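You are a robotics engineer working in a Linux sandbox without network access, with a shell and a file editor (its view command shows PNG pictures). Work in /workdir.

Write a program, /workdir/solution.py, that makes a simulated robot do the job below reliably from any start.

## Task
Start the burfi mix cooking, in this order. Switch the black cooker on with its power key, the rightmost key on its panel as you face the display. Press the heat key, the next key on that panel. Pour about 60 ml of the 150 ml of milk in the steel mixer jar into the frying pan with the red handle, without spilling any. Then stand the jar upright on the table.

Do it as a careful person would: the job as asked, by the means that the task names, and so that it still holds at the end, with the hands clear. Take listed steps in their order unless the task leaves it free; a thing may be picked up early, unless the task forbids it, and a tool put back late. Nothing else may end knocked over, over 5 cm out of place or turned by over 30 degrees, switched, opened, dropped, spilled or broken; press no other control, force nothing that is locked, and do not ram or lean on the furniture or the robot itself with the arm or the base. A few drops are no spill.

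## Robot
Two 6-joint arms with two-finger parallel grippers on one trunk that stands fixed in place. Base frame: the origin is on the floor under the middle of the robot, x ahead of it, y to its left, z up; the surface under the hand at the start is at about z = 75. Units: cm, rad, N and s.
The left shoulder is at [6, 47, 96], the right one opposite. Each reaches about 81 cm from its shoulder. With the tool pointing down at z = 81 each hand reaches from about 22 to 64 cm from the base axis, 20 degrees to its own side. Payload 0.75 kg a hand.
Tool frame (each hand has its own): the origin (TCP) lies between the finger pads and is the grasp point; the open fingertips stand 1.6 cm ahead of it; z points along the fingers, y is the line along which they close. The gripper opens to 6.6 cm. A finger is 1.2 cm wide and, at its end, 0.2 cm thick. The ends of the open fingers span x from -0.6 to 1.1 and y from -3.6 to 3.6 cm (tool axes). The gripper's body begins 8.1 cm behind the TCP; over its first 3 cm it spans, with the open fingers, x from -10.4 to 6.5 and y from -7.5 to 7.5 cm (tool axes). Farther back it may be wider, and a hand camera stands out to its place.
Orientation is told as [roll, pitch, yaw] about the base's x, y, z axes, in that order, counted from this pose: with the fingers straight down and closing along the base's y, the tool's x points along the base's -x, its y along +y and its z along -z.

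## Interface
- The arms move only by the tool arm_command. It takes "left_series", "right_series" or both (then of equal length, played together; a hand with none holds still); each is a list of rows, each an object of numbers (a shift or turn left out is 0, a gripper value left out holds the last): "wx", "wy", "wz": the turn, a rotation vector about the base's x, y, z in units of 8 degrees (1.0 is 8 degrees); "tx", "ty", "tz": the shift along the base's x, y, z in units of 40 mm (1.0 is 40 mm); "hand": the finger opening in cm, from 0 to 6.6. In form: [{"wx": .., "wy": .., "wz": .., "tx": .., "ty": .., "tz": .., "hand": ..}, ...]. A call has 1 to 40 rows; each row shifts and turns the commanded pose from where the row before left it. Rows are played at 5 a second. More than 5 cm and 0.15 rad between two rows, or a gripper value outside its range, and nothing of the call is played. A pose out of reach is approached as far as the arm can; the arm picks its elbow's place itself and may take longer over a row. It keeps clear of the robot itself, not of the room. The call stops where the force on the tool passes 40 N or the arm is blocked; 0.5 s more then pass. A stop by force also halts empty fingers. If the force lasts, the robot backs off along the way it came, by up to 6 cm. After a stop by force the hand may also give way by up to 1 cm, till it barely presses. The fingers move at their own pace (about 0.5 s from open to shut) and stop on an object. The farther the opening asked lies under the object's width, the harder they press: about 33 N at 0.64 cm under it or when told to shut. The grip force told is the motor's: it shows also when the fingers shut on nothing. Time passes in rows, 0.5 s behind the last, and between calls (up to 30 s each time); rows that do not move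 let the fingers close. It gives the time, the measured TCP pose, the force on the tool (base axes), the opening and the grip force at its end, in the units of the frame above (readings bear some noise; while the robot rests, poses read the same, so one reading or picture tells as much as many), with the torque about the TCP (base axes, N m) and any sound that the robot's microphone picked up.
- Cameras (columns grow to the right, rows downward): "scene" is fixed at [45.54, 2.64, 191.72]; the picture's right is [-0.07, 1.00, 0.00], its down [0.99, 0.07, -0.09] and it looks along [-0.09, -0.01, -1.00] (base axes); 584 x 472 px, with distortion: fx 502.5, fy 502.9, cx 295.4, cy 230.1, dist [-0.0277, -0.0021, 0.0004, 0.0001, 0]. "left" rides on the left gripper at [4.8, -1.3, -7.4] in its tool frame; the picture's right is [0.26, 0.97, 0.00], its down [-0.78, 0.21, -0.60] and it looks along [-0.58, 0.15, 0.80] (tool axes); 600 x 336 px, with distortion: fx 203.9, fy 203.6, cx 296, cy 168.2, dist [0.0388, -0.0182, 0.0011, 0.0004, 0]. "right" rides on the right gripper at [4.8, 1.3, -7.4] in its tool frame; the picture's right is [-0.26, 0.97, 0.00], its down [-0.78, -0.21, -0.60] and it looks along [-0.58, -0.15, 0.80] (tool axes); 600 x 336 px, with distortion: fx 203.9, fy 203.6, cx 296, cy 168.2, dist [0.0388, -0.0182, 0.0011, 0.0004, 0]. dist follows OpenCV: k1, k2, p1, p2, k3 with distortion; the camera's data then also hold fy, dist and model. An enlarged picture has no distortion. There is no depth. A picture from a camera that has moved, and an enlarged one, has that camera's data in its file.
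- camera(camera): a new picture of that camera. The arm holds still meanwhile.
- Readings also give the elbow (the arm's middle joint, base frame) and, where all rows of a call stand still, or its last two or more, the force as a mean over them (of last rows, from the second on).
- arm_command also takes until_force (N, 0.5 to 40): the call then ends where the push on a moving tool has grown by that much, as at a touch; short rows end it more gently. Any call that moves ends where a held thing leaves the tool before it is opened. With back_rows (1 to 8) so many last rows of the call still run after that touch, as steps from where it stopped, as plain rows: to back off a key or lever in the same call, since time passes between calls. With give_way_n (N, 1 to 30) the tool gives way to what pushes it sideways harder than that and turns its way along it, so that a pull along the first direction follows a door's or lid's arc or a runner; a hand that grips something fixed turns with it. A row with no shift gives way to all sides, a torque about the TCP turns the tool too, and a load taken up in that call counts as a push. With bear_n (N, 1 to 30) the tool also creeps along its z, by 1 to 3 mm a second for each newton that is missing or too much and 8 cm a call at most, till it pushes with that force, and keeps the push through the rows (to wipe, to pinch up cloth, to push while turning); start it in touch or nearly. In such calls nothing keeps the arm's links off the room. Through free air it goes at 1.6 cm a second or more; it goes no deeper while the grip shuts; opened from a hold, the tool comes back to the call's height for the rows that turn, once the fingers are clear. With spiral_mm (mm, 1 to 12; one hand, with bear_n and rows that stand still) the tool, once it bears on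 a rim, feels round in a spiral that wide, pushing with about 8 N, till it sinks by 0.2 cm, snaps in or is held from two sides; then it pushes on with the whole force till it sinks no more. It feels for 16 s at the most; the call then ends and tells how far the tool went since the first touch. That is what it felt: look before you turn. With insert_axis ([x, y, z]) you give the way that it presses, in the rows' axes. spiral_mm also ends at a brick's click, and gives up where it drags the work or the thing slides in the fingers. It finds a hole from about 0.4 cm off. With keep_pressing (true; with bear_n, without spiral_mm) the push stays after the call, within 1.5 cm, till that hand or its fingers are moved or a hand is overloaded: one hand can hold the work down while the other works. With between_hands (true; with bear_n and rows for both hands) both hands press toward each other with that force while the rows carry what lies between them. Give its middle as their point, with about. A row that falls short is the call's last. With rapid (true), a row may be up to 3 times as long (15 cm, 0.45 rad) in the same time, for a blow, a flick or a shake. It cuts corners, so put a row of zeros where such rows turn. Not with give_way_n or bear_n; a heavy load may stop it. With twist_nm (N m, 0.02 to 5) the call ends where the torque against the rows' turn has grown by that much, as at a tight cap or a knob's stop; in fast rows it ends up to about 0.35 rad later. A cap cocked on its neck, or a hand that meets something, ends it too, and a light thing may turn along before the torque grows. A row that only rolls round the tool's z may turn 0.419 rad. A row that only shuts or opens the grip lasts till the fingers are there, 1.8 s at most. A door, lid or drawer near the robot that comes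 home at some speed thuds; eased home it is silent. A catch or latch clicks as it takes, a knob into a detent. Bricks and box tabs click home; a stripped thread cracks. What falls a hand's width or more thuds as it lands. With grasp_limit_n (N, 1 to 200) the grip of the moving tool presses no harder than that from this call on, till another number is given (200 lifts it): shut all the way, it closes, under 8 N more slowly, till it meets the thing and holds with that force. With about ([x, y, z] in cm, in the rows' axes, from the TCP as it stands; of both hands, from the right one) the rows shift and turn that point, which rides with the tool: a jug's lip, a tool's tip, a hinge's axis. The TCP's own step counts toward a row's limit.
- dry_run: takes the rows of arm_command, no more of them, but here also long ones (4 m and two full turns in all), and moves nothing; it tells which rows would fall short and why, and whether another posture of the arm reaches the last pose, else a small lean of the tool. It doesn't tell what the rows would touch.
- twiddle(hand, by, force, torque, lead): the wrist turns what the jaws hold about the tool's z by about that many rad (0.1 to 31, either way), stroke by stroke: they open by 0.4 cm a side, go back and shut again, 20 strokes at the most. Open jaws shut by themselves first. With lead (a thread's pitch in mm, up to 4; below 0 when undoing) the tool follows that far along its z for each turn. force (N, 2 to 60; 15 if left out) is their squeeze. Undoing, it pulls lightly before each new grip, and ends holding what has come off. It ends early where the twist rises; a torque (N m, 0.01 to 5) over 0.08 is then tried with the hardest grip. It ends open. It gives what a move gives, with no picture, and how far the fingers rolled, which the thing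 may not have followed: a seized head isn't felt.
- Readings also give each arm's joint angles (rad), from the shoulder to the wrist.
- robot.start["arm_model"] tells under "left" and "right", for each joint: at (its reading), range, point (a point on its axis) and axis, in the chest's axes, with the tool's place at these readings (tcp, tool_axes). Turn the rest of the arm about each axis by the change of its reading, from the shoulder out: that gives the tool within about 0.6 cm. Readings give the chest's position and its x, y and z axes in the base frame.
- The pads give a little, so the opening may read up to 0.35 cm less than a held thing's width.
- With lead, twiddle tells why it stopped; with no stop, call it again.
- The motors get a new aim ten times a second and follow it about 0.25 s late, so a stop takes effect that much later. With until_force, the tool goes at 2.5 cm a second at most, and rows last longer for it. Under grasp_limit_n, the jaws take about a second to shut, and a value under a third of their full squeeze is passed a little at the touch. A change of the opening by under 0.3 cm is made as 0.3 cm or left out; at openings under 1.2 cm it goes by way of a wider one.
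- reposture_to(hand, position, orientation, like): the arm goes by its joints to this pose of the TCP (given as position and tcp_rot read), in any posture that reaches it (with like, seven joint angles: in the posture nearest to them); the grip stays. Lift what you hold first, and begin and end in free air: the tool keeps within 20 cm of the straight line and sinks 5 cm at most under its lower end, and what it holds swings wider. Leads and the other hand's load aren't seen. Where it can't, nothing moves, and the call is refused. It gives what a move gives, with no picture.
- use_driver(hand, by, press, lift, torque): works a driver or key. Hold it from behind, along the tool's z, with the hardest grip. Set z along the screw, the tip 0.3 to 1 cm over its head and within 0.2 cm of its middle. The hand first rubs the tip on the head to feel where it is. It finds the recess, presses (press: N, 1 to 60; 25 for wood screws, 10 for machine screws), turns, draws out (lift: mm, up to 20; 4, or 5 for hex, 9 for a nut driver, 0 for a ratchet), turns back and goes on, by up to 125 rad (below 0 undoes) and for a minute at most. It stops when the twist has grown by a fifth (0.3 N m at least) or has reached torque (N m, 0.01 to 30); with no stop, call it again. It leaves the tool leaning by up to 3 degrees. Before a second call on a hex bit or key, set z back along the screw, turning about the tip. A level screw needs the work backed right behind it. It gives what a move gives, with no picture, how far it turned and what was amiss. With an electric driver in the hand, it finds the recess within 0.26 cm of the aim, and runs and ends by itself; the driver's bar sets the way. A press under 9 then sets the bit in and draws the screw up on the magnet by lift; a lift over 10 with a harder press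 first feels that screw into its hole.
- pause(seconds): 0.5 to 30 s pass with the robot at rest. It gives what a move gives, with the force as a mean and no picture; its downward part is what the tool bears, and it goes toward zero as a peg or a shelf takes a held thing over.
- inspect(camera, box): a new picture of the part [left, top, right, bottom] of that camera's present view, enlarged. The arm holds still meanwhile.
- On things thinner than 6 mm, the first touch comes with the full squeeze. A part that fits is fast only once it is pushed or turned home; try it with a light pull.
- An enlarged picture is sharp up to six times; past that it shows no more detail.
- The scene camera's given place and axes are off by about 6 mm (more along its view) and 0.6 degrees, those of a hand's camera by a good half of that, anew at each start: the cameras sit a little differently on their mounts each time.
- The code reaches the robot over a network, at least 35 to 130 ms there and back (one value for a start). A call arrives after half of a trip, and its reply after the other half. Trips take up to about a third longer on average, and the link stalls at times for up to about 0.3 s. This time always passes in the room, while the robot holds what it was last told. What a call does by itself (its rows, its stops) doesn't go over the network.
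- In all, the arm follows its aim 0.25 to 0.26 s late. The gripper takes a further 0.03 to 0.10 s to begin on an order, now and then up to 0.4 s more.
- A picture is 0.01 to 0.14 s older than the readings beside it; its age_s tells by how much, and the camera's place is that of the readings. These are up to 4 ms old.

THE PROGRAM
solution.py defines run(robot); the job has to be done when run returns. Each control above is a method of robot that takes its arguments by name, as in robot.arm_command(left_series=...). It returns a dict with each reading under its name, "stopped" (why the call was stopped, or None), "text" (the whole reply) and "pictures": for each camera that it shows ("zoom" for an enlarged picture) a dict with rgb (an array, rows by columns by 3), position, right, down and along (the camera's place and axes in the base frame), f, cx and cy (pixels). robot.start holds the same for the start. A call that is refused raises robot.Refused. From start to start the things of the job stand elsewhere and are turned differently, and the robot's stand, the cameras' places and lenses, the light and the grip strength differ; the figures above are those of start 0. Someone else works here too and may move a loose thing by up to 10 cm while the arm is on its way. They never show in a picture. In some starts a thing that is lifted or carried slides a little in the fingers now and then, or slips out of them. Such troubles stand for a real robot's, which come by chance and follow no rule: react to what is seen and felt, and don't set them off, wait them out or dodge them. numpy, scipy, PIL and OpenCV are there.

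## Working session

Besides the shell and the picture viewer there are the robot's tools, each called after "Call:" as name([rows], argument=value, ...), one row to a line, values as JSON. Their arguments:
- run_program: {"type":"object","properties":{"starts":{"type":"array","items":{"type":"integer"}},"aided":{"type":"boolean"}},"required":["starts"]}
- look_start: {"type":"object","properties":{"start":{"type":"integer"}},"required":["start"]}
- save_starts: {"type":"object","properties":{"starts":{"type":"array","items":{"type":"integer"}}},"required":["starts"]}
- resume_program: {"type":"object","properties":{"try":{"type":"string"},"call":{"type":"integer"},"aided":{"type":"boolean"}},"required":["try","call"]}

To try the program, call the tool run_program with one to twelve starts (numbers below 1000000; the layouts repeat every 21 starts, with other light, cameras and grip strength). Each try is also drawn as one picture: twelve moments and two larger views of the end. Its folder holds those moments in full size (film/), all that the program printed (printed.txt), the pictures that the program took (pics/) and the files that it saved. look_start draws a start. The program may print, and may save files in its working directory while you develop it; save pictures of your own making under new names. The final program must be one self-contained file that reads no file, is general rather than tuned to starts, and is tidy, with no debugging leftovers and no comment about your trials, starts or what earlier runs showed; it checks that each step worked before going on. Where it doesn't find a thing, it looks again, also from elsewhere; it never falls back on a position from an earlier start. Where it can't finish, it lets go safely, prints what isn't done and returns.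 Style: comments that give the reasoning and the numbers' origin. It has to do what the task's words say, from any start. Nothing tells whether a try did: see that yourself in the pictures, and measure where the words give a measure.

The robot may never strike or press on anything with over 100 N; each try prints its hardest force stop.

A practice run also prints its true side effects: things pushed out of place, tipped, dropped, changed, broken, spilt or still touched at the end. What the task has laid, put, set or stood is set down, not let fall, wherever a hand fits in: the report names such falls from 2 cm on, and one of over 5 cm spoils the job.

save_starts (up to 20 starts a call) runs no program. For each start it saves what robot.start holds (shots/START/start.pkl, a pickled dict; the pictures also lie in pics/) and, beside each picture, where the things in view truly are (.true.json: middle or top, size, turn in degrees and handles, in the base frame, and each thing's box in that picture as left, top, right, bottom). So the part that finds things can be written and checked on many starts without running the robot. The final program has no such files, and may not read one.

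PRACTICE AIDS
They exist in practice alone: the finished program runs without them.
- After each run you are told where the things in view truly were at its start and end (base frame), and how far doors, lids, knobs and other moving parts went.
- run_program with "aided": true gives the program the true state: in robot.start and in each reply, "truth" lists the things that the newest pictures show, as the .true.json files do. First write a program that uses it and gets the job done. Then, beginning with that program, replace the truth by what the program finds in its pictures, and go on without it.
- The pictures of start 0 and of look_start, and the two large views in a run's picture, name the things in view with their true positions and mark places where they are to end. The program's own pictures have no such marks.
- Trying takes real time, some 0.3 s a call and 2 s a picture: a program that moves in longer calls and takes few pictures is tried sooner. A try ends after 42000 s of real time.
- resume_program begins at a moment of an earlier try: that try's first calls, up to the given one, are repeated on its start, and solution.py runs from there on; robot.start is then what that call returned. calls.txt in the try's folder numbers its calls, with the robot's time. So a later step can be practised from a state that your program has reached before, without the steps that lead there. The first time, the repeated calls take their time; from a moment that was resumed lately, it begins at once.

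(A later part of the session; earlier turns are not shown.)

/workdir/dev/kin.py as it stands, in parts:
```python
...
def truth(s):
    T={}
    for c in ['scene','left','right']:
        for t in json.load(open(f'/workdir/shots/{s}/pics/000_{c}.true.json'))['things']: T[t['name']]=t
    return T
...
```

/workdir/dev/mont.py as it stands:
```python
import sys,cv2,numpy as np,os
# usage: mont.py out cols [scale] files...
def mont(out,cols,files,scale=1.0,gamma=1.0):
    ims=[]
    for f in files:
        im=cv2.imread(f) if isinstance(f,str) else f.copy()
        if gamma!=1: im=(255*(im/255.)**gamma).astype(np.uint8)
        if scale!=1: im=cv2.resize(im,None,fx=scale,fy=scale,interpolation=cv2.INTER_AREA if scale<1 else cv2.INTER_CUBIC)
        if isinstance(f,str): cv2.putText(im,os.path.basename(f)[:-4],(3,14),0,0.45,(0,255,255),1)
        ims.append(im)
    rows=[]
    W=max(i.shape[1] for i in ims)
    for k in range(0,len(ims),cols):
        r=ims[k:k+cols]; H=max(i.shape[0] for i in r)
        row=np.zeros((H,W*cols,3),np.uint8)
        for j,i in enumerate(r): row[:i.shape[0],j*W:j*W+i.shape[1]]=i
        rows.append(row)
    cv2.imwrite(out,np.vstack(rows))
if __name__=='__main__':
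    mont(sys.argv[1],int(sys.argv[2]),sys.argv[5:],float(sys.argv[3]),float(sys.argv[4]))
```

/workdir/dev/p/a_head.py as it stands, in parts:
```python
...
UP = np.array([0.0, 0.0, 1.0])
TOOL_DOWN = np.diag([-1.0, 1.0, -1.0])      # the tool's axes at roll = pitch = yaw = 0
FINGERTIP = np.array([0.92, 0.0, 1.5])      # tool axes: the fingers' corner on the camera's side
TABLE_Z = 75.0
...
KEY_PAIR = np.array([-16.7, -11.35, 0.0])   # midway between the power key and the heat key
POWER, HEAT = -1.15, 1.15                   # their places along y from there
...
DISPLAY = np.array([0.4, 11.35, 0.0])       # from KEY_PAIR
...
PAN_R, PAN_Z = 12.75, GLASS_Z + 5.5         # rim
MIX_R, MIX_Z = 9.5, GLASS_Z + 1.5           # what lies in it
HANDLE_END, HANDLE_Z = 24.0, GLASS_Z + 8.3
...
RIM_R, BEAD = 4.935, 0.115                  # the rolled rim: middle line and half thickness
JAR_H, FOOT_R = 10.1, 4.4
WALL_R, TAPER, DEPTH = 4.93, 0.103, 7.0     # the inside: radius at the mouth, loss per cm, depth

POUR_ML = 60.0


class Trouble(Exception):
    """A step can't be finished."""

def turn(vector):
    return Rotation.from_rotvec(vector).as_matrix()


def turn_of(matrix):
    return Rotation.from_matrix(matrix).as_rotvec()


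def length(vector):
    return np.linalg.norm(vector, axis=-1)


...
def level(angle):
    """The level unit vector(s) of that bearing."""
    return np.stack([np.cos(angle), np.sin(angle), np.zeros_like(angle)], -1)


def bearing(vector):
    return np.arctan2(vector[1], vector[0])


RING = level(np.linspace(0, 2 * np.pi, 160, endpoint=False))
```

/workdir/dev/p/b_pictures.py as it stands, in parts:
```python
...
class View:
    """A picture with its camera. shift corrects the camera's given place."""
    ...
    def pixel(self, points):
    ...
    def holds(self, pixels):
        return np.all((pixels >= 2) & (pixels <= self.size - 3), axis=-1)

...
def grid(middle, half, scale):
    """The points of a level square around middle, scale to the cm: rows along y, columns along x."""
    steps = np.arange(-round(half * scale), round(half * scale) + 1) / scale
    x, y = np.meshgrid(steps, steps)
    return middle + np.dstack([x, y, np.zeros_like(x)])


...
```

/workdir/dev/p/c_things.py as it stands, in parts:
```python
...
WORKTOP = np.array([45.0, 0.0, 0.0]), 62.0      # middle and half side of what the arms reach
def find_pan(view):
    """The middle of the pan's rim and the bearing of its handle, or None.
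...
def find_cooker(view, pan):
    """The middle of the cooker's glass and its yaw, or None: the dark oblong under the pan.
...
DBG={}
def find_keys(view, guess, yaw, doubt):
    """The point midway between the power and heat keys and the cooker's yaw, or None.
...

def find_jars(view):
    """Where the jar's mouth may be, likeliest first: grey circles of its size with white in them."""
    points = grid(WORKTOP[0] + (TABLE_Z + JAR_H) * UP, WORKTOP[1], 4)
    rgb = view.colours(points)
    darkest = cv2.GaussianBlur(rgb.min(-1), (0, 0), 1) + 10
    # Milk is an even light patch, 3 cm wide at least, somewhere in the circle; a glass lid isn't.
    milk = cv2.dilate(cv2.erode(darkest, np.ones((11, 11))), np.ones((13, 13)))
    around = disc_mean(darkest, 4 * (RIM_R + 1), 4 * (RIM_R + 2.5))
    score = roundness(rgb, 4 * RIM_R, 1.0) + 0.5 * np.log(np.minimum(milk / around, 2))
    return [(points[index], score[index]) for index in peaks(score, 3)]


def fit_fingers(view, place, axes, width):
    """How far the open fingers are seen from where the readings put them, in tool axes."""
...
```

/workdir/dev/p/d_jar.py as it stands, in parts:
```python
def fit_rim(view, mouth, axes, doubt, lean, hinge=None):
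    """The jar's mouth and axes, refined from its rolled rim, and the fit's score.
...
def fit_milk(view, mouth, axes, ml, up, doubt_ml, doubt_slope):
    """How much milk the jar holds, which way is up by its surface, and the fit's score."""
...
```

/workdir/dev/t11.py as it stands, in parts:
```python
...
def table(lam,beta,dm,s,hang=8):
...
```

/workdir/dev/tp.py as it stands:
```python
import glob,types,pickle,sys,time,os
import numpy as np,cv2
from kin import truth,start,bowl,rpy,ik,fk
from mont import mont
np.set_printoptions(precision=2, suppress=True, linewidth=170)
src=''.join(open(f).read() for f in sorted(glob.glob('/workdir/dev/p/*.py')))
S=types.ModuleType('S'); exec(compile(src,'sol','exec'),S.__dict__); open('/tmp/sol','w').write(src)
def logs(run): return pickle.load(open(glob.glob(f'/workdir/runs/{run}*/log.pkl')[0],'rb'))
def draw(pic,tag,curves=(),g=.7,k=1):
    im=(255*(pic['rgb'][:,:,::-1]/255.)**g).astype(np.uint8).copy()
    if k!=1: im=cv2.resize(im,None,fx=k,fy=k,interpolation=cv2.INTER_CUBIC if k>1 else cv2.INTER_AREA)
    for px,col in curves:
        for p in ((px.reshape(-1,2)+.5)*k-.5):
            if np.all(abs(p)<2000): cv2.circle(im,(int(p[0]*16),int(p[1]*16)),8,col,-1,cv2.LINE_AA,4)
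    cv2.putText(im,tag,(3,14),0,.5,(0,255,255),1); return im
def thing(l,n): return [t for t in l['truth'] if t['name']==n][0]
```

```bash
cd /workdir/dev; sed -i 's/WALL_R, TAPER, DEPTH = 4.93, 0.103, 7.0 /WALL_R, TAPER, DEPTH = 4.93, 0.103, 7.11/' p/a_head.py
cat > p/e_arm.py <<'E'
# -------------------------------------------------------------------------------------- arms

def ease(count):
    """Fractions of a move, one to a row, that start and end softly."""
    return 0.5 - 0.5 * np.cos(np.pi * np.arange(1, count + 1) / count)


def zoom(robot, camera, whole, point, radius):
    """An enlarged picture of what lies within radius of point in the camera's whole view."""
    half = radius * whole.f[0] / max((point - whole.place) @ whole.axes[2], 1) / whole.size[1]
    half = whole.size * np.clip(half, 1 / 12, 1 / 2)
    middle = np.clip(whole.pixel(point), half, whole.size - half)
    box = [int(edge) for edge in np.r_[middle - half, middle + half]]
    return robot.inspect(camera=camera, box=box)["pictures"]["zoom"]


def overhead(robot, point=None, radius=None):
    whole = View(robot.camera(camera="scene")["pictures"]["scene"])
    return whole if point is None else View(zoom(robot, "scene", whole, point, radius))


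class Arm:
    """One arm with its camera. A pose is the TCP's place and the tool's axes as columns."""

    def __init__(self, robot, side):
        self.robot, self.side = robot, side
        self.reply = robot.start
        self.aim = self.pose()              # rows count from the commanded pose, so keep it
        self.mount = np.zeros(3)            # the error in the camera's given place, tool axes
        self.lens = View(robot.camera(camera=side)["pictures"][side])
        self.lens_pose = self.pose()

    def read(self, name):
        return np.array(self.reply[f"{self.side}_{name}"], float)

    def pose(self):
        return self.read("position"), Rotation.from_euler("xyz", self.read("tcp_rot")).as_matrix() @ TOOL_DOWN

    def play(self, poses, widths=(), **options):
        """Go through the poses, a row each. False if the arm was stopped or fell short."""
        rows = []
        for place, axes in poses:
            step = np.r_[(place - self.aim[0]) / 4, turn_of(axes @ self.aim[1].T) / np.radians(8)]
            rows.append(dict(zip(("tx", "ty", "tz", "wx", "wy", "wz"), map(float, step))))
            self.aim = place, axes
        for row, width in zip(rows, widths):
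            row["hand"] = float(width)
        for first in range(0, len(rows), 40):
            self.reply = self.robot.arm_command(**{self.side + "_series": rows[first:first + 40]}, **options)
            if self.reply["stopped"] or "out of reach" in self.reply["text"]:
                self.aim = self.pose()
                return False
        return True

    def path(self, place, axes, speed, pivot=np.zeros(3)):
        """Poses from the aim to the given one; the tool's point pivot goes straight, at speed cm/s."""
        start, end = self.aim[0] + self.aim[1] @ pivot, place + axes @ pivot
        swing = turn_of(axes @ self.aim[1].T)
        # An eased move peaks at 1.57 times its mean rate; a radian is given the time of 20 cm.
        seconds = 1.57 * max(length(end - start), 20 * length(swing)) / speed
        frames = [(f, turn(f * swing) @ self.aim[1]) for f in ease(max(2, int(np.ceil(5 * seconds))))]
        return [(start + f * (end - start) - frame @ pivot, frame) for f, frame in frames]

    def move(self, place, axes, speed=14, widths=(), pivot=np.zeros(3)):
        """Move through free air. Friction alone can trip the force stop, so one stop is forgiven."""
        for _ in range(2):
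            if self.play(self.path(place, axes, speed, pivot), widths):
                return
            if "left the tool" in str(self.reply["stopped"]):
                raise Slipped
        raise Trouble(f"the {self.side} arm can't go on: {self.reply['stopped'] or 'out of reach'}")

    def corrected(self, place, axes):
        """The command that would bring the soft joints to this pose, by what they lag now."""
        now_place, now_axes = self.pose()
        return place + self.aim[0] - now_place, axes @ now_axes.T @ self.aim[1]

    def grip(self, *widths):
        return self.play([self.aim] * len(widths), widths)

    def look(self, point=None, radius=None):
        """The camera's whole view, or an enlarged one around point."""
        place, axes = self.pose()
        if point is None:
            picture = self.robot.camera(camera=self.side)["pictures"][self.side]
        else:
            as_then = self.lens_pose[0] + self.lens_pose[1] @ ((point - place) @ axes - self.mount)
            picture = zoom(self.robot, self.side, self.lens, as_then, radius)
        return View(picture, axes @ self.mount)

    def park(self):
        """Stand high and to the side, out of the overhead camera's way, with the fingers open."""
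        place, axes = self.aim
        self.move(np.r_[place[:2], max(place[2], PARK_Z - 6)], axes)
        self.move(np.array([24, 58 if self.side == "left" else -42, PARK_Z]), TOOL_DOWN, 20, [6.6])

    def find_fingers(self):
        """The camera sits up to 9 mm off its given place; the open fingers show by how much."""
        for _ in range(3):
            place, axes = self.pose()
            offset, score = fit_fingers(self.look(), place, axes, self.read("width"))
            DBG['fingers'] = offset, score
            if score > 1.25:                # true fits give 1.35 and more
                self.mount -= offset
                return
            self.move(self.aim[0] + [4, 0, 0], self.aim[1])     # for another background
        print(f"The {self.side} fingers don't show clearly; its camera's place is taken as given.")


E
cat > p/f_keys.py <<'E'
# -------------------------------------------------------------------------------------- keys

KEY_LEAN = np.radians(20)   # leaned so, the fingers' corner that the camera sees is the lowest


def survey(robot, arms):
    """The pan's middle and handle, the key pair and the cooker's yaw, from above or from a hand."""
    for view in views_of_worktop(robot, arms[1]):
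        pan = find_pan(view)
        cooker = pan and find_cooker(view, pan[0])
        if cooker:
            middle, yaw = cooker
            # Either end could be the panel: the key rings tell.
            for way in (yaw, yaw + np.pi):
                guess = middle + turn(way * UP) @ KEY_PAIR
                if find_keys(overhead(robot, guess, 7), guess, way, 3):
                    return pan, guess, way
            return pan, middle + turn(yaw * UP) @ KEY_PAIR, yaw
    raise Trouble("the cooker with the red-handled pan wasn't found")


def views_of_worktop(robot, arm):
    """The overhead view, and after it the hand's views from a few places on its side."""
    yield overhead(robot)
    for y in (22, 2, 40):
        arm.move(np.array([28, y if arm.side == "left" else -y, 112]), turn([0, 0.35, 0]) @ TOOL_DOWN)
        yield arm.look()
    arm.park()


def key_postures(pan, key):
    """Tool axes for pressing, with the most room from the pan and its handle first."""
    middle, handle = pan
    # The shut fingers widen from their tip to the gripper's body, 8.1 cm behind the TCP.
    body = [(x, y, -8.1) for x in np.linspace(-10.4, 6.5, 6) for y in np.linspace(-7.5, 7.5, 6)]
    fingers = [(x, y * (0.2 + 0.68 * s), 1.5 - s)
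               for s in range(9) for x in (-0.49 * s, 0.92 + 0.15 * s) for y in (-1, 0, 1)]
    bar = middle + np.linspace(PAN_R * level(handle), HANDLE_END * level(handle) + 2 * UP, 12)

    def posture(yaw):
        return turn(yaw * UP) @ turn([0, -KEY_LEAN, 0]) @ TOOL_DOWN

    def merit(yaw):
        points = (key + (np.array(body + fingers) - FINGERTIP) @ posture(yaw).T)[:, None]
        room = min(length(points - middle - PAN_R * RING).min(), length(points - bar).min() - 1.6)
        return min(room, 3.0) - 0.3 * abs(yaw - 0.5)    # the wrist is at ease near 0.5 rad

    yaws = sorted(np.arange(-0.7, 1.8, 0.1), key=merit, reverse=True)
    DBG['yaws'] = [(round(y, 1), round(merit(y), 1)) for y in yaws[:3]]
    chosen = []
    for yaw in yaws:                        # far enough apart to get out of a lamp's glare
        if merit(yaw) > min(1.0, merit(yaws[0]) - 0.1) and all(abs(yaw - y) > 0.35 for y in chosen):
            chosen.append(yaw)
    return [posture(yaw) for yaw in chosen]


class Panel:
    """The cooker's keys as one hand sees and presses them."""

    def __init__(self, arm, pan, middle, yaw):
        self.arm, self.middle, self.yaw = arm, middle, yaw
        postures = key_postures(pan, self.key(HEAT))
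        for self.axes in postures + postures[:1]:
            arm.move(self.above(0, 14), self.axes, 20, [0])
            arm.move(self.above(0, 6), self.axes)
            if self.sight(4.5):
                return
            arm.move(self.above(0, 14), self.axes)
        raise Trouble("the keys weren't found")

    def key(self, which):
        return self.middle + which * level(self.yaw + np.pi / 2)

    def above(self, which, height):
        return self.key(which) + height * UP - self.axes @ FINGERTIP

    def sight(self, doubt):
        found = find_keys(self.arm.look(self.middle, doubt + 2.5), self.middle, self.yaw, doubt)
        if found:
            self.middle, self.yaw = found
        return bool(found)

    def press(self, which, force):
        """Press a key once. The readings' errors hardly change over the last centimetres, so a
        low look that the fingers or a glare spoil can be done without."""
        arm = self.arm
        arm.move(*arm.corrected(self.above(which, 3.5), self.axes), 8)
        for height in (2.0, 1.0):
            self.sight(1.0)
            arm.move(arm.corrected(self.above(which, height), self.axes)[0], arm.aim[1], 4)
        DBG['miss'] = arm.pose()[0] + arm.pose()[1] @ FINGERTIP - self.key(which)
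        place, axes = arm.aim
        # The arm yields a centimetre to 15 N, so the rows go that much below the key.
        depths = np.arange(0.25, 1.6 + force / 12, 0.25)
        down = [(place - depth * UP, axes) for depth in depths]
        back = [(down[-1][0] + rise * UP, axes) for rise in (1.0, 2.0, 3.0)]
        arm.play(down + back, until_force=force, back_rows=len(back))
        reply = arm.reply
        arm.aim = arm.pose()
        return reply


E
cat > p/g_pour.py <<'E'
# --------------------------------------------------------------------------------------- jar

# The jar's axes and mouth in the tool's, as it is taken. The pads lie flat on the wall, which
# flares by 5 degrees; 8 degrees of lean toward the camera bring the wrist nearer when pouring.
TAKEN_AXES = turn([np.radians(-5), 0, 0]) @ turn([0, np.radians(-8), 0]) @ TOOL_DOWN
PINCH = np.array([0.2, 0.0, -1.6])          # where the rim passes between the fingers
TAKEN_MOUTH = PINCH - RIM_R * TAKEN_AXES[:, 1]
LIP = level(np.radians(-35))                # jar axes: the side that pours, opposite the camera

SHOULDER = np.array([6.0, 47.0, 96.0])
WRIST = np.array([0.0, 0.0, -20.0])         # tool axes
WRIST_REACH = 56.5                          # of 60.6; nearer to full stretch the force reading runs wild
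CARRY_Z = HANDLE_Z + 2.5                    # heights of the jar's lowest point
POUR_Z = MIX_Z + 3.0
GAUGE_TILT = np.radians(26)                 # the milk lies still and well below the lip


class Jar:
    """The jar as one hand sees, takes, tips and sets it down."""

    def __init__(self, robot, arm):
        self.robot, self.arm = robot, arm
        self.mouth = self.axes = None       # base frame while it stands, tool frame while held
        self.up = UP                        # true up, in the frame of the readings
        self.ml = None
        self.spot = None                    # the pose in which it was taken; None if not held

    # Standing on the table.

    def inspect(self, guess):
        """Look at the spot from 20 cm, askew, and measure the jar if it is there or nearby."""
        arm = self.arm
        arm.move(guess + [-5, 0, 14], TOOL_DOWN, 20, [6.6])
        for mouth, _ in find_jars(arm.look(), guess, 16):
            if length(mouth - guess) > 4:
                arm.move(mouth + [-5, 0, 14], TOOL_DOWN)
                mouth = find_jars(arm.look(), mouth, 7)[0][0]
            view = arm.look(mouth, 7.5)
            mouth, axes, rim_score = fit_rim(view, mouth, np.eye(3), 0.8, 0.05)
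            ml, _, milk_score = fit_milk(view, mouth, axes, self.ml or 150, axes[:, 2], 30, 0.01)
            DBG['inspect'] = mouth, rim_score, ml, milk_score
            if rim_score > 1.0 and milk_score > 0.9 and abs(mouth[2] - TABLE_Z - JAR_H) < 2.5:
                self.mouth, self.axes = mouth, axes
                return ml
        return None

    def locate(self):
        """Find the jar and return how much milk it holds."""
        for view in views_of_worktop(self.robot, self.arm):
            for guess, score in find_jars(view, *WORKTOP):
                if score > 0.7 and length(guess[:2] - SHOULDER[:2]) < 55:
                    ml = self.inspect(guess)
                    if ml:
                        return ml
        raise Trouble("the jar of milk wasn't found standing on the table")

    def follow(self):
        """Measure the standing jar again from near by. False if it is no longer there."""
        view = self.arm.look(self.mouth, 6.5)
        mouth, axes, score = fit_rim(view, self.mouth, self.axes, 0.35, 0.02)
        DBG['follow'] = mouth - self.mouth, score
        there = score > 0.85 and length(mouth - self.mouth) < 1.5
        if there:
            self.mouth, self.axes = mouth, axes
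        return there

    def reach_for(self):
        """Straddle the wall and shut the fingers. False, with the hand clear, if that fails."""
        arm = self.arm
        axes = self.axes @ TAKEN_AXES.T
        arm.move(self.mouth - axes @ TAKEN_MOUTH + 5.5 * UP, axes, 10)
        for height in (1.0, 0.0):
            if not self.follow():
                break
            place, _ = arm.corrected(self.mouth - axes @ TAKEN_MOUTH + height * UP, axes)
            if not arm.play(arm.path(place, axes, 5)):
                break
        else:
            # Shut slowly: a knock on the wall sets the milk sloshing.
            arm.grip(*np.arange(6.0, 1.0, -0.35), 0, 0, 0, 0)
            if 0.1 < arm.read("width") < 1.0:
                place, axes = self.spot = arm.pose()
                self.up = self.axes[:, 2]
                self.mouth, self.axes = (self.mouth - place) @ axes, axes.T @ self.axes
                return True
        self.let_go()
        return False

    def let_go(self):
        arm = self.arm
        arm.grip(*np.linspace(max(1.2, arm.read("width")), 6.6, 7))
        self.spot = None
        arm.move(arm.aim[0] + 8 * UP, arm.aim[1], 8)

    # In the hand.

    def check_hold(self, play):
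        """Measure how the jar sits in the fingers; it may have turned by play (rad)."""
        place, axes = self.arm.pose()
        if self.arm.read("width") < 0.1:
            raise Slipped
        view = self.arm.look(place + axes @ (self.mouth - 2 * self.axes[:, 2]), 6.0)
        mouth, frame, score = fit_rim(view, place + axes @ self.mouth, axes @ self.axes,
                                      0.3, play, hinge=place + axes @ PINCH)
        self.mouth, self.axes = (mouth - place) @ axes, axes.T @ frame
        DBG['hold'] = self.mouth, np.degrees(turn_of(self.axes @ TAKEN_AXES.T)), score
        return view, mouth, frame

    def gauge(self, doubt_ml, doubt_slope):
        view, mouth, frame = self.check_hold(0.04)
        ml, up, score = fit_milk(view, mouth, frame, self.ml, self.up, doubt_ml, doubt_slope)
        DBG['gauge'] = ml, np.degrees(up - self.up), np.degrees(np.arccos(up @ frame[:, 2])), score
        return ml, up, score

    def upright(self):
        """The turn from true level axes to those of the readings."""
        return turn(np.cross(UP, self.up))

    def tipped(self, pan, tilt, height):
        """The tool's pose with the jar tipped over the pan and its lowest point at height.

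        The wrist lies beyond the mouth, so the mouth points to the shoulder's side to leave it
        in reach: 58 degrees off the straight line, which keeps the last two joints off their
        limits. The foot stays 4.5 cm behind the pan's middle, so that both the stream and
        what runs down the outside fall well within the pan.
        """
        way = bearing(SHOULDER - pan) - np.radians(58)
        frame = self.upright() @ turn(way * UP) @ turn([0, tilt, 0]) @ turn(-bearing(LIP) * UP)
        axes = frame @ self.axes.T
        foot = np.r_[pan[:2], height] - 4.5 * level(way)
        place = foot - frame @ (FOOT_R * LIP - JAR_H * UP) - axes @ self.mouth
        out = place + axes @ WRIST - SHOULDER
        beyond = length(out[:2]) - np.sqrt(WRIST_REACH ** 2 - out[2] ** 2)
        return place - max(beyond, 0) * level(bearing(out)), axes

    def carry(self, place, axes, speed=10):
        self.arm.move(place, axes, speed, pivot=self.mouth - JAR_H / 2 * self.axes[:, 2])

    def take(self):
        for _ in range(4):
            ml = self.locate()
            if self.reach_for():
                self.ml = ml
                place, axes = self.arm.aim
                self.carry(place + (CARRY_Z + 1.5 - TABLE_Z) * UP, axes, 8)
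                self.check_hold(0.06)
                return
            self.arm.park()
        raise Trouble("the jar couldn't be taken")

    def stand(self):
        """Set the jar down where it stood and open the fingers once the table bears it."""
        arm = self.arm
        frame = self.spot[1] @ self.axes
        axes = turn(np.cross(frame[:, 2], self.level_there)) @ self.spot[1]
        place = self.stood_at - axes @ self.mouth
        self.carry(place + (CARRY_Z + 1.5 - TABLE_Z) * UP, axes, 14)
        self.carry(place + 4 * UP, axes, 12)
        self.carry(*arm.corrected(place + 1.5 * UP, axes), 5)
        free_lag, free_force = arm.pose()[0][2] - arm.aim[0][2], arm.read("force")[2]
        for _ in range(10):
            arm.play([(arm.aim[0] - 0.5 * UP, arm.aim[1])])
            DBG.setdefault('down', []).append((round(arm.pose()[0][2] - place[2], 2), round(arm.pose()[0][2] - arm.aim[0][2] - free_lag, 2), round(arm.read("force")[2] - free_force, 1)))
            if arm.pose()[0][2] - arm.aim[0][2] - free_lag > 0.8:
                break
        self.let_go()


E
python - <<'E'
s=open('p/c_things.py').read()
s=s.replace('''def find_jars(view):
    """Where the jar's mouth may be, likeliest first: grey circles of its size with white in them."""
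    points = grid(WORKTOP[0] + (TABLE_Z + JAR_H) * UP, WORKTOP[1], 4)''','''def find_jars(view, middle, half):
    """Where the jar's mouth may be, likeliest first: circles of its size with white in them."""
    points = grid(np.r_[middle[:2], TABLE_Z + JAR_H], half + RIM_R, 4)''')
open('p/c_things.py','w').write(s)
s=open('p/a_head.py').read()
s=s.replace('''POUR_ML = 60.0
''','''POUR_ML = 60.0
PARK_Z = TABLE_Z + 29
''').replace('''def turn(vector):''','''class Slipped(Exception):
    """The jar has left the fingers."""


def turn(vector):''')
open('p/a_head.py','w').write(s)
s=open('p/g_pour.py').read()
s=s.replace("                self.up = self.axes[:, 2]\n","                self.up = self.level_there = self.axes[:, 2]\n                self.stood_at = self.mouth\n")
open('p/g_pour.py','w').write(s)
E
cat > hook.py <<'E'
import pickle
np.set_printoptions(precision=2, suppress=True, linewidth=200)
class Spy:
    def __init__(s,r): s.r=r; s.start=r.start; s.Refused=r.Refused; s.log=[]; s.last=r.start; s.tag=''; s.truth={t['name']:t for t in r.start.get('truth',[])}; s.n=0
    def __getattr__(s,name):
        def call(**kw):
            r=getattr(s.r,name)(**kw); s.n+=1
            for t in r.get('truth',[]): s.truth[t['name']]=t
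            if 'left_position' in r: s.last=r
            for c,p in r.get('pictures',{}).items():
                s.log.append(dict(tag=s.tag,n=s.n,cam=kw.get('camera'),pic=p,read={k:v for k,v in s.last.items() if k not in('pictures','text','truth','arm_model')},truth=r.get('truth')))
            if r.get('stopped') and 'until_force' not in kw or 'out of reach' in r.get('text',''): print('!!',s.n,s.tag,extra(r))
            return r
        return call
    def save(s): pickle.dump(s.log,open('log.pkl','wb'))
def extra(r): return [l for l in r['text'].split('\n') if not l.startswith(('left_','right_','time','chest','left joints','right joints'))]
def fmt(x):
    if isinstance(x,(tuple,list)): return '('+' '.join(fmt(y) for y in x)+')'
    if isinstance(x,np.ndarray) and x.ndim: return '['+' '.join(f'{y:.1f}' for y in x.ravel())+']'
    return f'{float(x):.2f}'.rstrip('0').rstrip('.') if isinstance(x,(float,np.floating,np.ndarray)) else str(x)
def say(*a): print(*[fmt(x) for x in a])
def run(robot):
    spy=Spy(robot)
    try: go(spy)
    except (Trouble,Slipped) as e: print('TROUBLE',spy.tag,repr(e))
    finally: spy.save()
E
cat > x1.py <<'E'
def go(r):
    left,right=Arm(r,'left'),Arm(r,'right')
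    for a in(left,right): a.park(); a.find_fingers()
    pan,mid,yaw=survey(r,(left,right)); r.tag='keys'
    P=Panel(right,pan,mid,yaw); say('yaws',DBG['yaws'])
    disp=lambda: overhead(r,mid+turn(yaw*UP)@DISPLAY,7)
    r.tag='off'; disp()
    for name,k in(('power',POWER),('heat',HEAT)):
        r.tag=name; rep=P.press(k,10); say(name,DBG['miss'],extra(rep),rep['right_force'],[q for q in rep if 'sound' in q]); r.tag='after '+name; right.look(); disp()
    right.park(); r.tag='parked'; disp(); say({k:v for k,v in r.truth['heat key'].items() if k not in('box','handles','size','centre')})
    J=Jar(r,left); r.tag='jar'
    def info(t):
        j=r.truth['mixer jar']; p,R=left.pose(); say(t,DBG['hold'],DBG.get('gauge',''),'true',j['tilt'],j.get('foot_top_z'),'lag',p-left.aim[0],'w',left.read('width'),left.read('joint angles')[3:])
    J.take(); say(DBG['inspect'],DBG['follow']); info('lifted')
    r.tag='8'; J.carry(*J.tipped(pan[0],.15,CARRY_Z+1.5)); J.gauge(3,.06); info('8')
    r.tag='26'; J.carry(*J.tipped(pan[0],GAUGE_TILT,CARRY_Z-1)); left.grip(*[0]*10); ml,J.up,q=J.gauge(3,.06); info('26')
    r.tag='26 low'; J.carry(*left.corrected(*J.tipped(pan[0],GAUGE_TILT,POUR_Z+1)),4); left.grip(*[0]*10); ml,J.up,q=J.gauge(20,.04); info('26 low'); left.look(); overhead(r,pan[0],22)
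    r.tag='back'; p,R=left.aim; J.carry(p+4*UP,R); J.carry(*J.tipped(pan[0],.15,CARRY_Z+2.5)); J.stand(); say(DBG['down'])
    r.tag='end'; say('ml',J.inspect(J.stood_at),J.mouth-J.stood_at); disp()
E
cat > mk.sh <<'E'
#!/bin/sh
cd /workdir/dev; cat p/*.py "$@" > ../solution.py; python -m py_compile ../solution.py && echo built
E
chmod +x mk.sh; ./mk.sh hook.py x1.py
```

```text
built
```

Call:
run_program(starts=[0,10], aided=true)

```text
start 0: the program ran to its end; ended at 97 s after 78 calls; force stops 0; side effects: none; picture: runs/012_start0/film.png
truly, at the start (base frame, cm): power key middle [31.5, -17.5, 81.1], slid to -0.0 (shut 0.0, open 0.0); heat key middle [31.5, -15.2, 81.1], slid to -0.0 (shut 0.0, open 0.0); mixer jar middle [27.9, 24.8, 80.1], turned 78.0 degrees; frying pan middle [52.8, -3.2, 85.4], turned 41.0 degrees; plus key middle [31.5, 5.2, 81.1], slid to -0.0 (shut 0.0, open 0.0); minus key middle [31.5, 7.5, 81.1], slid to -0.0 (shut 0.0, open 0.0); ghee lump middle [46.2, -27.2, 76.3]; checked towel middle [30.5, -34.2, 75.4], its own corners [[36.2, -44.8, 75.1], [35.9, -22.4, 75.1], [24.0, -24.0, 76.3], [24.4, -45.9, 75.7]], 34% lying open; flowered plate middle [48.7, -29.1, 76.0], turned 90.0 degrees; polythene sheet middle [52.3, -26.7, 76.4], its own corners [[58.5, -30.9, 77.1], [51.3, -19.4, 77.6], [51.4, -20.7, 77.7], [56.8, -30.8, 79.7]], 44% lying open; induction cooker middle [48.2, -5.0, 78.1], turned 90.0 degrees; steel tumbler middle [30.5, -56.0, 80.0], turned 90.0 degrees; peanut bowl middle [49.0, -50.5, 77.1], turned 90.0 degrees
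truly, at the end (base frame, cm): power key middle [31.5, -17.5, 81.1], slid to -0.0 (shut 0.0, open 0.0); heat key middle [31.5, -15.2, 81.1], slid to -0.0 (shut 0.0, open 0.0); mixer jar middle [27.9, 24.8, 80.1], turned 78.0 degrees; frying pan middle [52.8, -3.2, 85.4], turned 41.0 degrees; speed knob middle [28.4, 52.7, 80.0], turned to 0.0 degrees (shut 0.0, open 120.0); mixer grinder middle [33.4, 61.3, 81.6], turned -30.0 degrees; steel tumbler middle [30.5, -56.0, 80.0], turned 90.0 degrees; checked towel middle [30.5, -34.2, 75.4], its own corners [[36.2, -44.8, 75.1], [35.9, -22.4, 75.1], [24.0, -24.0, 76.3], [24.4, -45.9, 75.7]], 34% lying open; mixer jar lid middle [27.8, 42.5, 76.9], turned 90.0 degrees; ghee jar lid middle [29.5, -66.5, 84.4], turned -110.0 degrees; ghee jar middle [29.5, -66.5, 79.9], turned -110.0 degrees; wooden paddle middle [38.2, 41.2, 75.5], turned 90.0 degrees; ghee lump middle [46.2, -27.2, 76.3]; burfi portion middle [46.8, 44.9, 77.1]; peanut bowl middle [49.0, -50.5, 77.1], turned 90.0 degrees; flowered plate middle [48.7, -29.1, 76.0], turned 90.0 degrees
truly, parts that move: power key slides from 0 (shut) to 0 (open) mm: -0 at the start, -0 to -0 on the way, -0 at the end; heat key slides from 0 (shut) to 0 (open) mm: -0 at the start, -0 to -0 on the way, -0 at the end; plus key slides from 0 (shut) to 0 (open) mm: -0 at the start, -0 to -0 on the way, -0 at the end; minus key slides from 0 (shut) to 0 (open) mm: -0 at the start, -0 to -0 on the way, -0 at the end; speed knob turns from 0 (shut) to 120 (open) degrees: 0 at the start, 0 to 0 on the way, 0 at the end
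yaws ((0.5 3) (0.6 3) (0.4 3))
power [0.1 -0.2 0.9] (a touch in row 6; it went on from row 10 heard: click) (-0.1 -2.9 -10.8) ()
heat [-0.0 0.1 1.0] (a touch in row 7; it went on from row 10 heard: click) (-1.5 -2.2 -10.6) ()
{'name': 'heat key', 'moves': 'slides', 'axis': [0.0, 0.0, -1.0], 'now': -0.0, 'shut_open': [0.0, 0.0]}
TROUBLE jar Trouble("the jar couldn't be taken")

start 10: the program ran to its end; ended at 97 s after 79 calls; force stops 0; side effects: none; picture: runs/012_start10/film.png
truly, at the start (base frame, cm): power key middle [31.5, -7.5, 81.1], slid to -0.0 (shut 0.0, open 0.0); heat key middle [31.5, -5.2, 81.1], slid to -0.0 (shut 0.0, open 0.0); mixer jar middle [28.6, 38.3, 80.1], turned 92.0 degrees; frying pan middle [47.6, 10.6, 85.4], turned 174.0 degrees; plus key middle [31.5, 15.2, 81.1], slid to -0.0 (shut 0.0, open 0.0); minus key middle [31.5, 17.5, 81.1], slid to -0.0 (shut 0.0, open 0.0); induction cooker middle [48.2, 5.0, 78.1], turned 90.0 degrees; checked towel middle [30.5, -24.2, 75.4], its own corners [[36.2, -34.8, 75.1], [35.9, -12.4, 75.1], [24.0, -14.0, 76.3], [24.4, -35.9, 75.7]], 34% lying open; ghee lump middle [46.2, -17.2, 76.3]; flowered plate middle [48.7, -19.1, 76.0], turned 90.0 degrees; polythene sheet middle [52.3, -16.7, 76.4], its own corners [[58.5, -20.9, 77.1], [51.3, -9.4, 77.6], [51.4, -10.7, 77.7], [56.8, -20.8, 79.7]], 44% lying open; wooden paddle middle [38.2, 51.2, 75.5], turned 90.0 degrees; white plate middle [54.9, 35.5, 76.0], turned 90.0 degrees; mixer jar lid middle [27.8, 52.5, 76.9], turned 90.0 degrees
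truly, at the end (base frame, cm): power key middle [31.4, -7.5, 81.1], slid to -0.0 (shut 0.0, open 0.0); heat key middle [31.4, -5.2, 81.1], slid to -0.0 (shut 0.0, open 0.0); mixer jar middle [28.6, 38.3, 80.1], turned 83.0 degrees; frying pan middle [47.6, 10.6, 85.4], turned 174.0 degrees; ghee jar lid middle [29.5, -56.5, 84.4], turned -110.0 degrees; mixer jar lid middle [27.8, 52.5, 76.9], turned 90.0 degrees; steel tumbler middle [30.5, -46.0, 80.0], turned 90.0 degrees; minus key middle [31.5, 17.5, 81.1], slid to -0.0 (shut 0.0, open 0.0); wooden paddle middle [38.2, 51.2, 75.5], turned 90.0 degrees; speed knob middle [28.4, 62.7, 80.0], turned to 0.0 degrees (shut 0.0, open 120.0); plus key middle [31.5, 15.2, 81.1], slid to -0.0 (shut 0.0, open 0.0); ghee jar middle [29.5, -56.5, 79.9], turned -110.0 degrees; cardamom jar lid middle [31.0, -66.5, 83.2], turned -120.0 degrees; checked towel middle [30.5, -24.2, 75.4], its own corners [[36.2, -34.8, 75.1], [35.9, -12.4, 75.1], [24.0, -14.0, 76.3], [24.4, -35.9, 75.7]], 34% lying open; burfi portion middle [46.8, 54.9, 77.1]; cardamom jar middle [31.0, -66.5, 79.3], turned -120.0 degrees
truly, parts that move: power key slides from 0 (shut) to 0 (open) mm: -0 at the start, -0 to -0 on the way, -0 at the end; heat key slides from 0 (shut) to 0 (open) mm: -0 at the start, -0 to -0 on the way, -0 at the end; plus key slides from 0 (shut) to 0 (open) mm: -0 at the start, -0 to -0 on the way, -0 at the end; minus key slides from 0 (shut) to 0 (open) mm: -0 at the start, -0 to -0 on the way, -0 at the end; speed knob turns from 0 (shut) to 120 (open) degrees: 0 at the start, 0 to 0 on the way, 0 at the end; grinding rotor turns from 0 (shut) to 360 (open) degrees: 0.1 at the start, 0.1 to 0.1 on the way, 0.1 at the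 end
yaws ((1.3 2.5) (1.4 2.4) (1.5 2.3))
power [-0.0 0.1 1.0] (a touch in row 8; it went on from row 10 heard: click) (-0.6 -1.5 -9.9) ()
heat [-0.0 0.0 0.9] (a touch in row 8; it went on from row 10 heard: click) (-1.5 -1.1 -10) ()
{'name': 'heat key', 'moves': 'slides', 'axis': [0.0, 0.0, -1.0], 'now': -0.0, 'shut_open': [0.0, 0.0]}
([27.9 37.1 85.7] 1.34 151.75 1.5) ([0.1 0.3 -0.2] 1.09)
lifted ([0.6 -4.8 -1.3] [-2.7 2.2 -0.4] 0.82)  true 4 (91.7 102.7) lag [-0.4 0.2 -0.4] w 0.39 [2.1 0.2 1.5 0.0]
8 ([0.7 -4.7 -1.2] [-2.0 0.7 -0.1] 0.89) (152.03 [1.1 2.6 -0.1] 2.66 0.97) true 3 (92.9 103.9) lag [-0.3 0.3 -0.5] w 0.39 [0.9 0.0 1.5 2.9]
26 ([0.7 -4.7 -1.1] [-1.2 0.9 -0.0] 0.88) (150.74 [1.2 2.1 -0.1] 21.1 1.07) true 22 (89.1 103.8) lag [-0.4 0.1 -0.2] w 0.39 [0.9 0.3 1.2 2.8]
26 low ([0.7 -4.7 -1.2] [-1.5 1.2 -0.1] 0.9) (138.05 [-1.8 -0.8 0.0] 26.87 1.05) true 26 (83.5 98.9) lag [-0.5 0.1 -1.5] w 0.39 [1.1 0.4 1.0 2.6]
((1.01 -0.06 0) (0.58 0.01 -0.5) (-0.01 -0.08 -0.4) (-0.12 0.31 13.4) (-0.17 0.76 30.6) (-0.55 0.88 33.8))
ml 150.2 [-1.0 -1.2 0.1]
```

```bash
cd /workdir/dev; cat > v1.py <<'E'
from tp import *
# usage: v1.py run cols scale gamma tagprefix[:cam]...   (or indices)
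L=logs(sys.argv[1]); ims=[]
if len(sys.argv)==2: print(*[f"{i}:{l['tag']}/{l['cam'][0]}{'z' if 'dist' not in l['pic'] else ''}" for i,l in enumerate(L)]); sys.exit()
for a in sys.argv[5:]: l=L[int(a)]; ims.append(draw(l['pic'],f"{a} {l['tag']}",g=float(sys.argv[4]),k=float(sys.argv[3])))
mont('/workdir/view/a.png',int(sys.argv[2]),ims)
E
python v1.py 012_start0; python v1.py 012_start10; python v1.py 012_start10 4 0.7 0.7 9 12 14 17 19 21; cp ../view/a.png ../view/b.png;  python v1.py 012_start0 4 0.7 0.7 22 23 24 25 26 27 28 29
```

```text
0:/l 1:/r 2:/l 3:/r 4:/s 5:/s 6:/sz 7:keys/rz 8:off/s 9:off/sz 10:power/rz 11:power/rz 12:after power/r 13:after power/s 14:after power/sz 15:heat/rz 16:heat/rz 17:after heat/r 18:after heat/s 19:after heat/sz 20:parked/s 21:parked/sz 22:jar/s 23:jar/l 24:jar/lz 25:jar/lz 26:jar/s 27:jar/l 28:jar/lz 29:jar/lz 30:jar/s 31:jar/l 32:jar/lz 33:jar/lz 34:jar/s 35:jar/l 36:jar/lz 37:jar/lz
0:/l 1:/r 2:/l 3:/r 4:/s 5:/s 6:/sz 7:keys/rz 8:off/s 9:off/sz 10:power/rz 11:power/rz 12:after power/r 13:after power/s 14:after power/sz 15:heat/rz 16:heat/rz 17:after heat/r 18:after heat/s 19:after heat/sz 20:parked/s 21:parked/sz 22:jar/s 23:jar/l 24:jar/lz 25:jar/lz 26:jar/lz 27:jar/lz 28:8/lz 29:26/lz 30:26 low/lz 31:26 low/l 32:26 low/s 33:26 low/sz 34:end/l 35:end/lz 36:end/s 37:end/sz
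```

View /workdir/view/b.png

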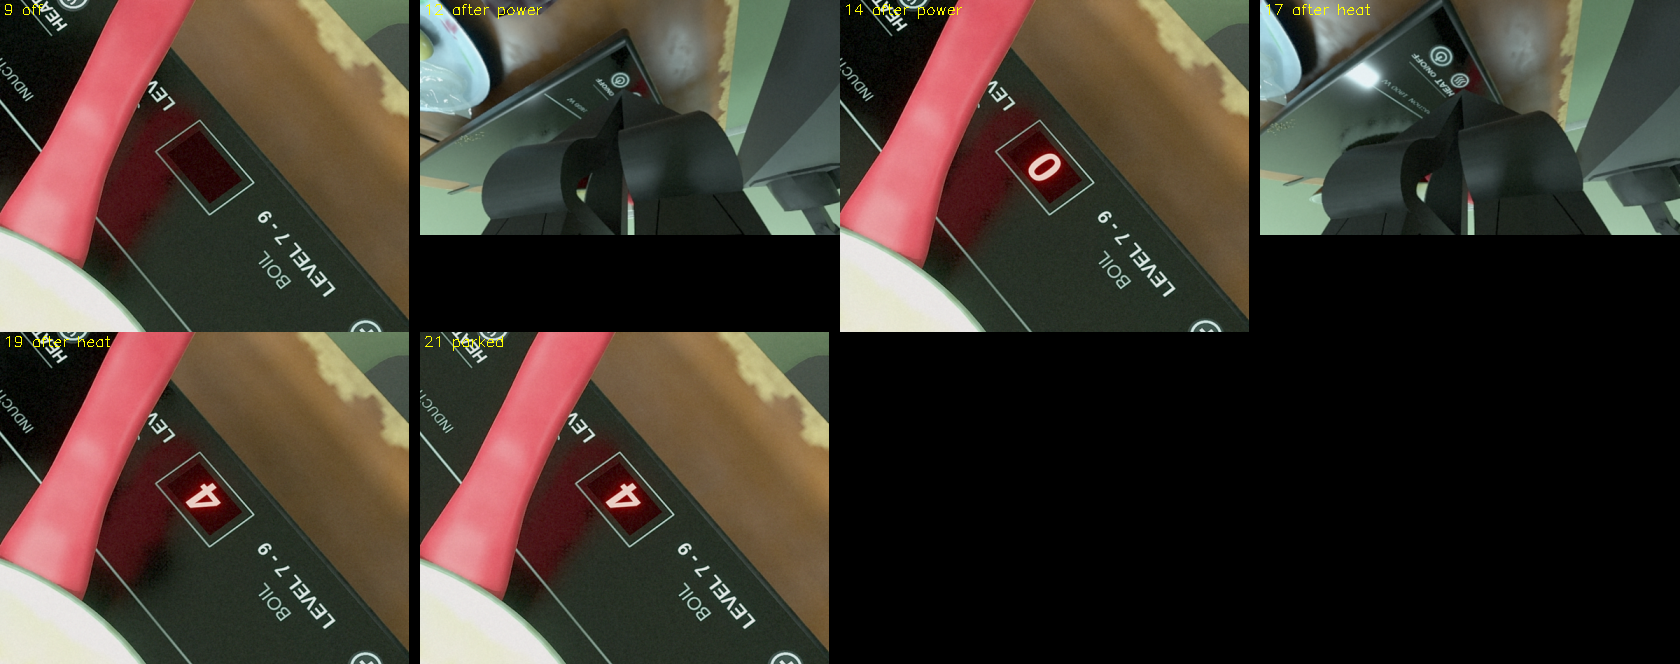

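View /workdir/view/a.png

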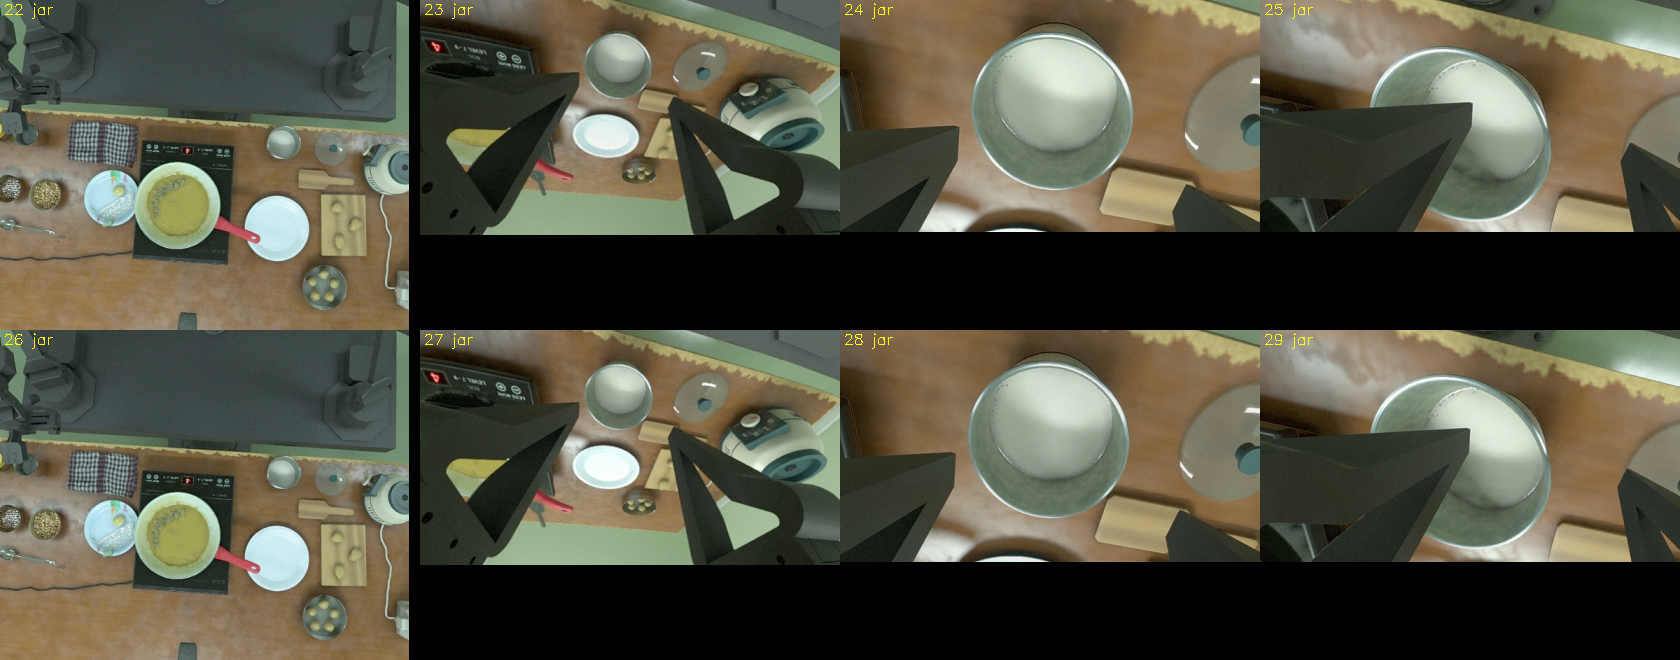

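```bash
cd /workdir/dev; cat > u8.py <<'E'
from tp import *
L=logs('012_start0'); g=np.array(thing(L[24],'mixer jar')['centre'])+[0,0,5]
for i in(24,28):
    c,A,q=S.fit_rim(S.View(L[i]['pic']),g,np.eye(3),.8,.05); print(c-g,A[:,2],q)
    for d,l in((.35,.02),(.8,.05)):
        c2,A2,q=S.fit_rim(S.View(L[i+1]['pic']),c,A,d,l); print('  ',c2-c,A2[:,2],q)
E
python u8.py; python v1.py 012_start10 3 1 0.7 26 27 28 29 30 31 33 35
```

```text
[-1.97 -0.32  0.2 ] [0.08 0.04 1.  ] 1.4089044908330992
   [ 1.62 -0.13  0.59] [0.06 0.05 1.  ] 1.0783744332280059
   [ 1.62 -0.13  0.6 ] [0.05 0.04 1.  ] 1.1657870989425712
[-1.92 -0.31  0.25] [0.09 0.04 1.  ] 1.4031546011809244
   [ 1.62 -0.12  0.6 ] [0.06 0.04 1.  ] 1.081832766129847
   [ 1.62 -0.13  0.59] [0.06 0.04 1.  ] 1.169646050262307
```

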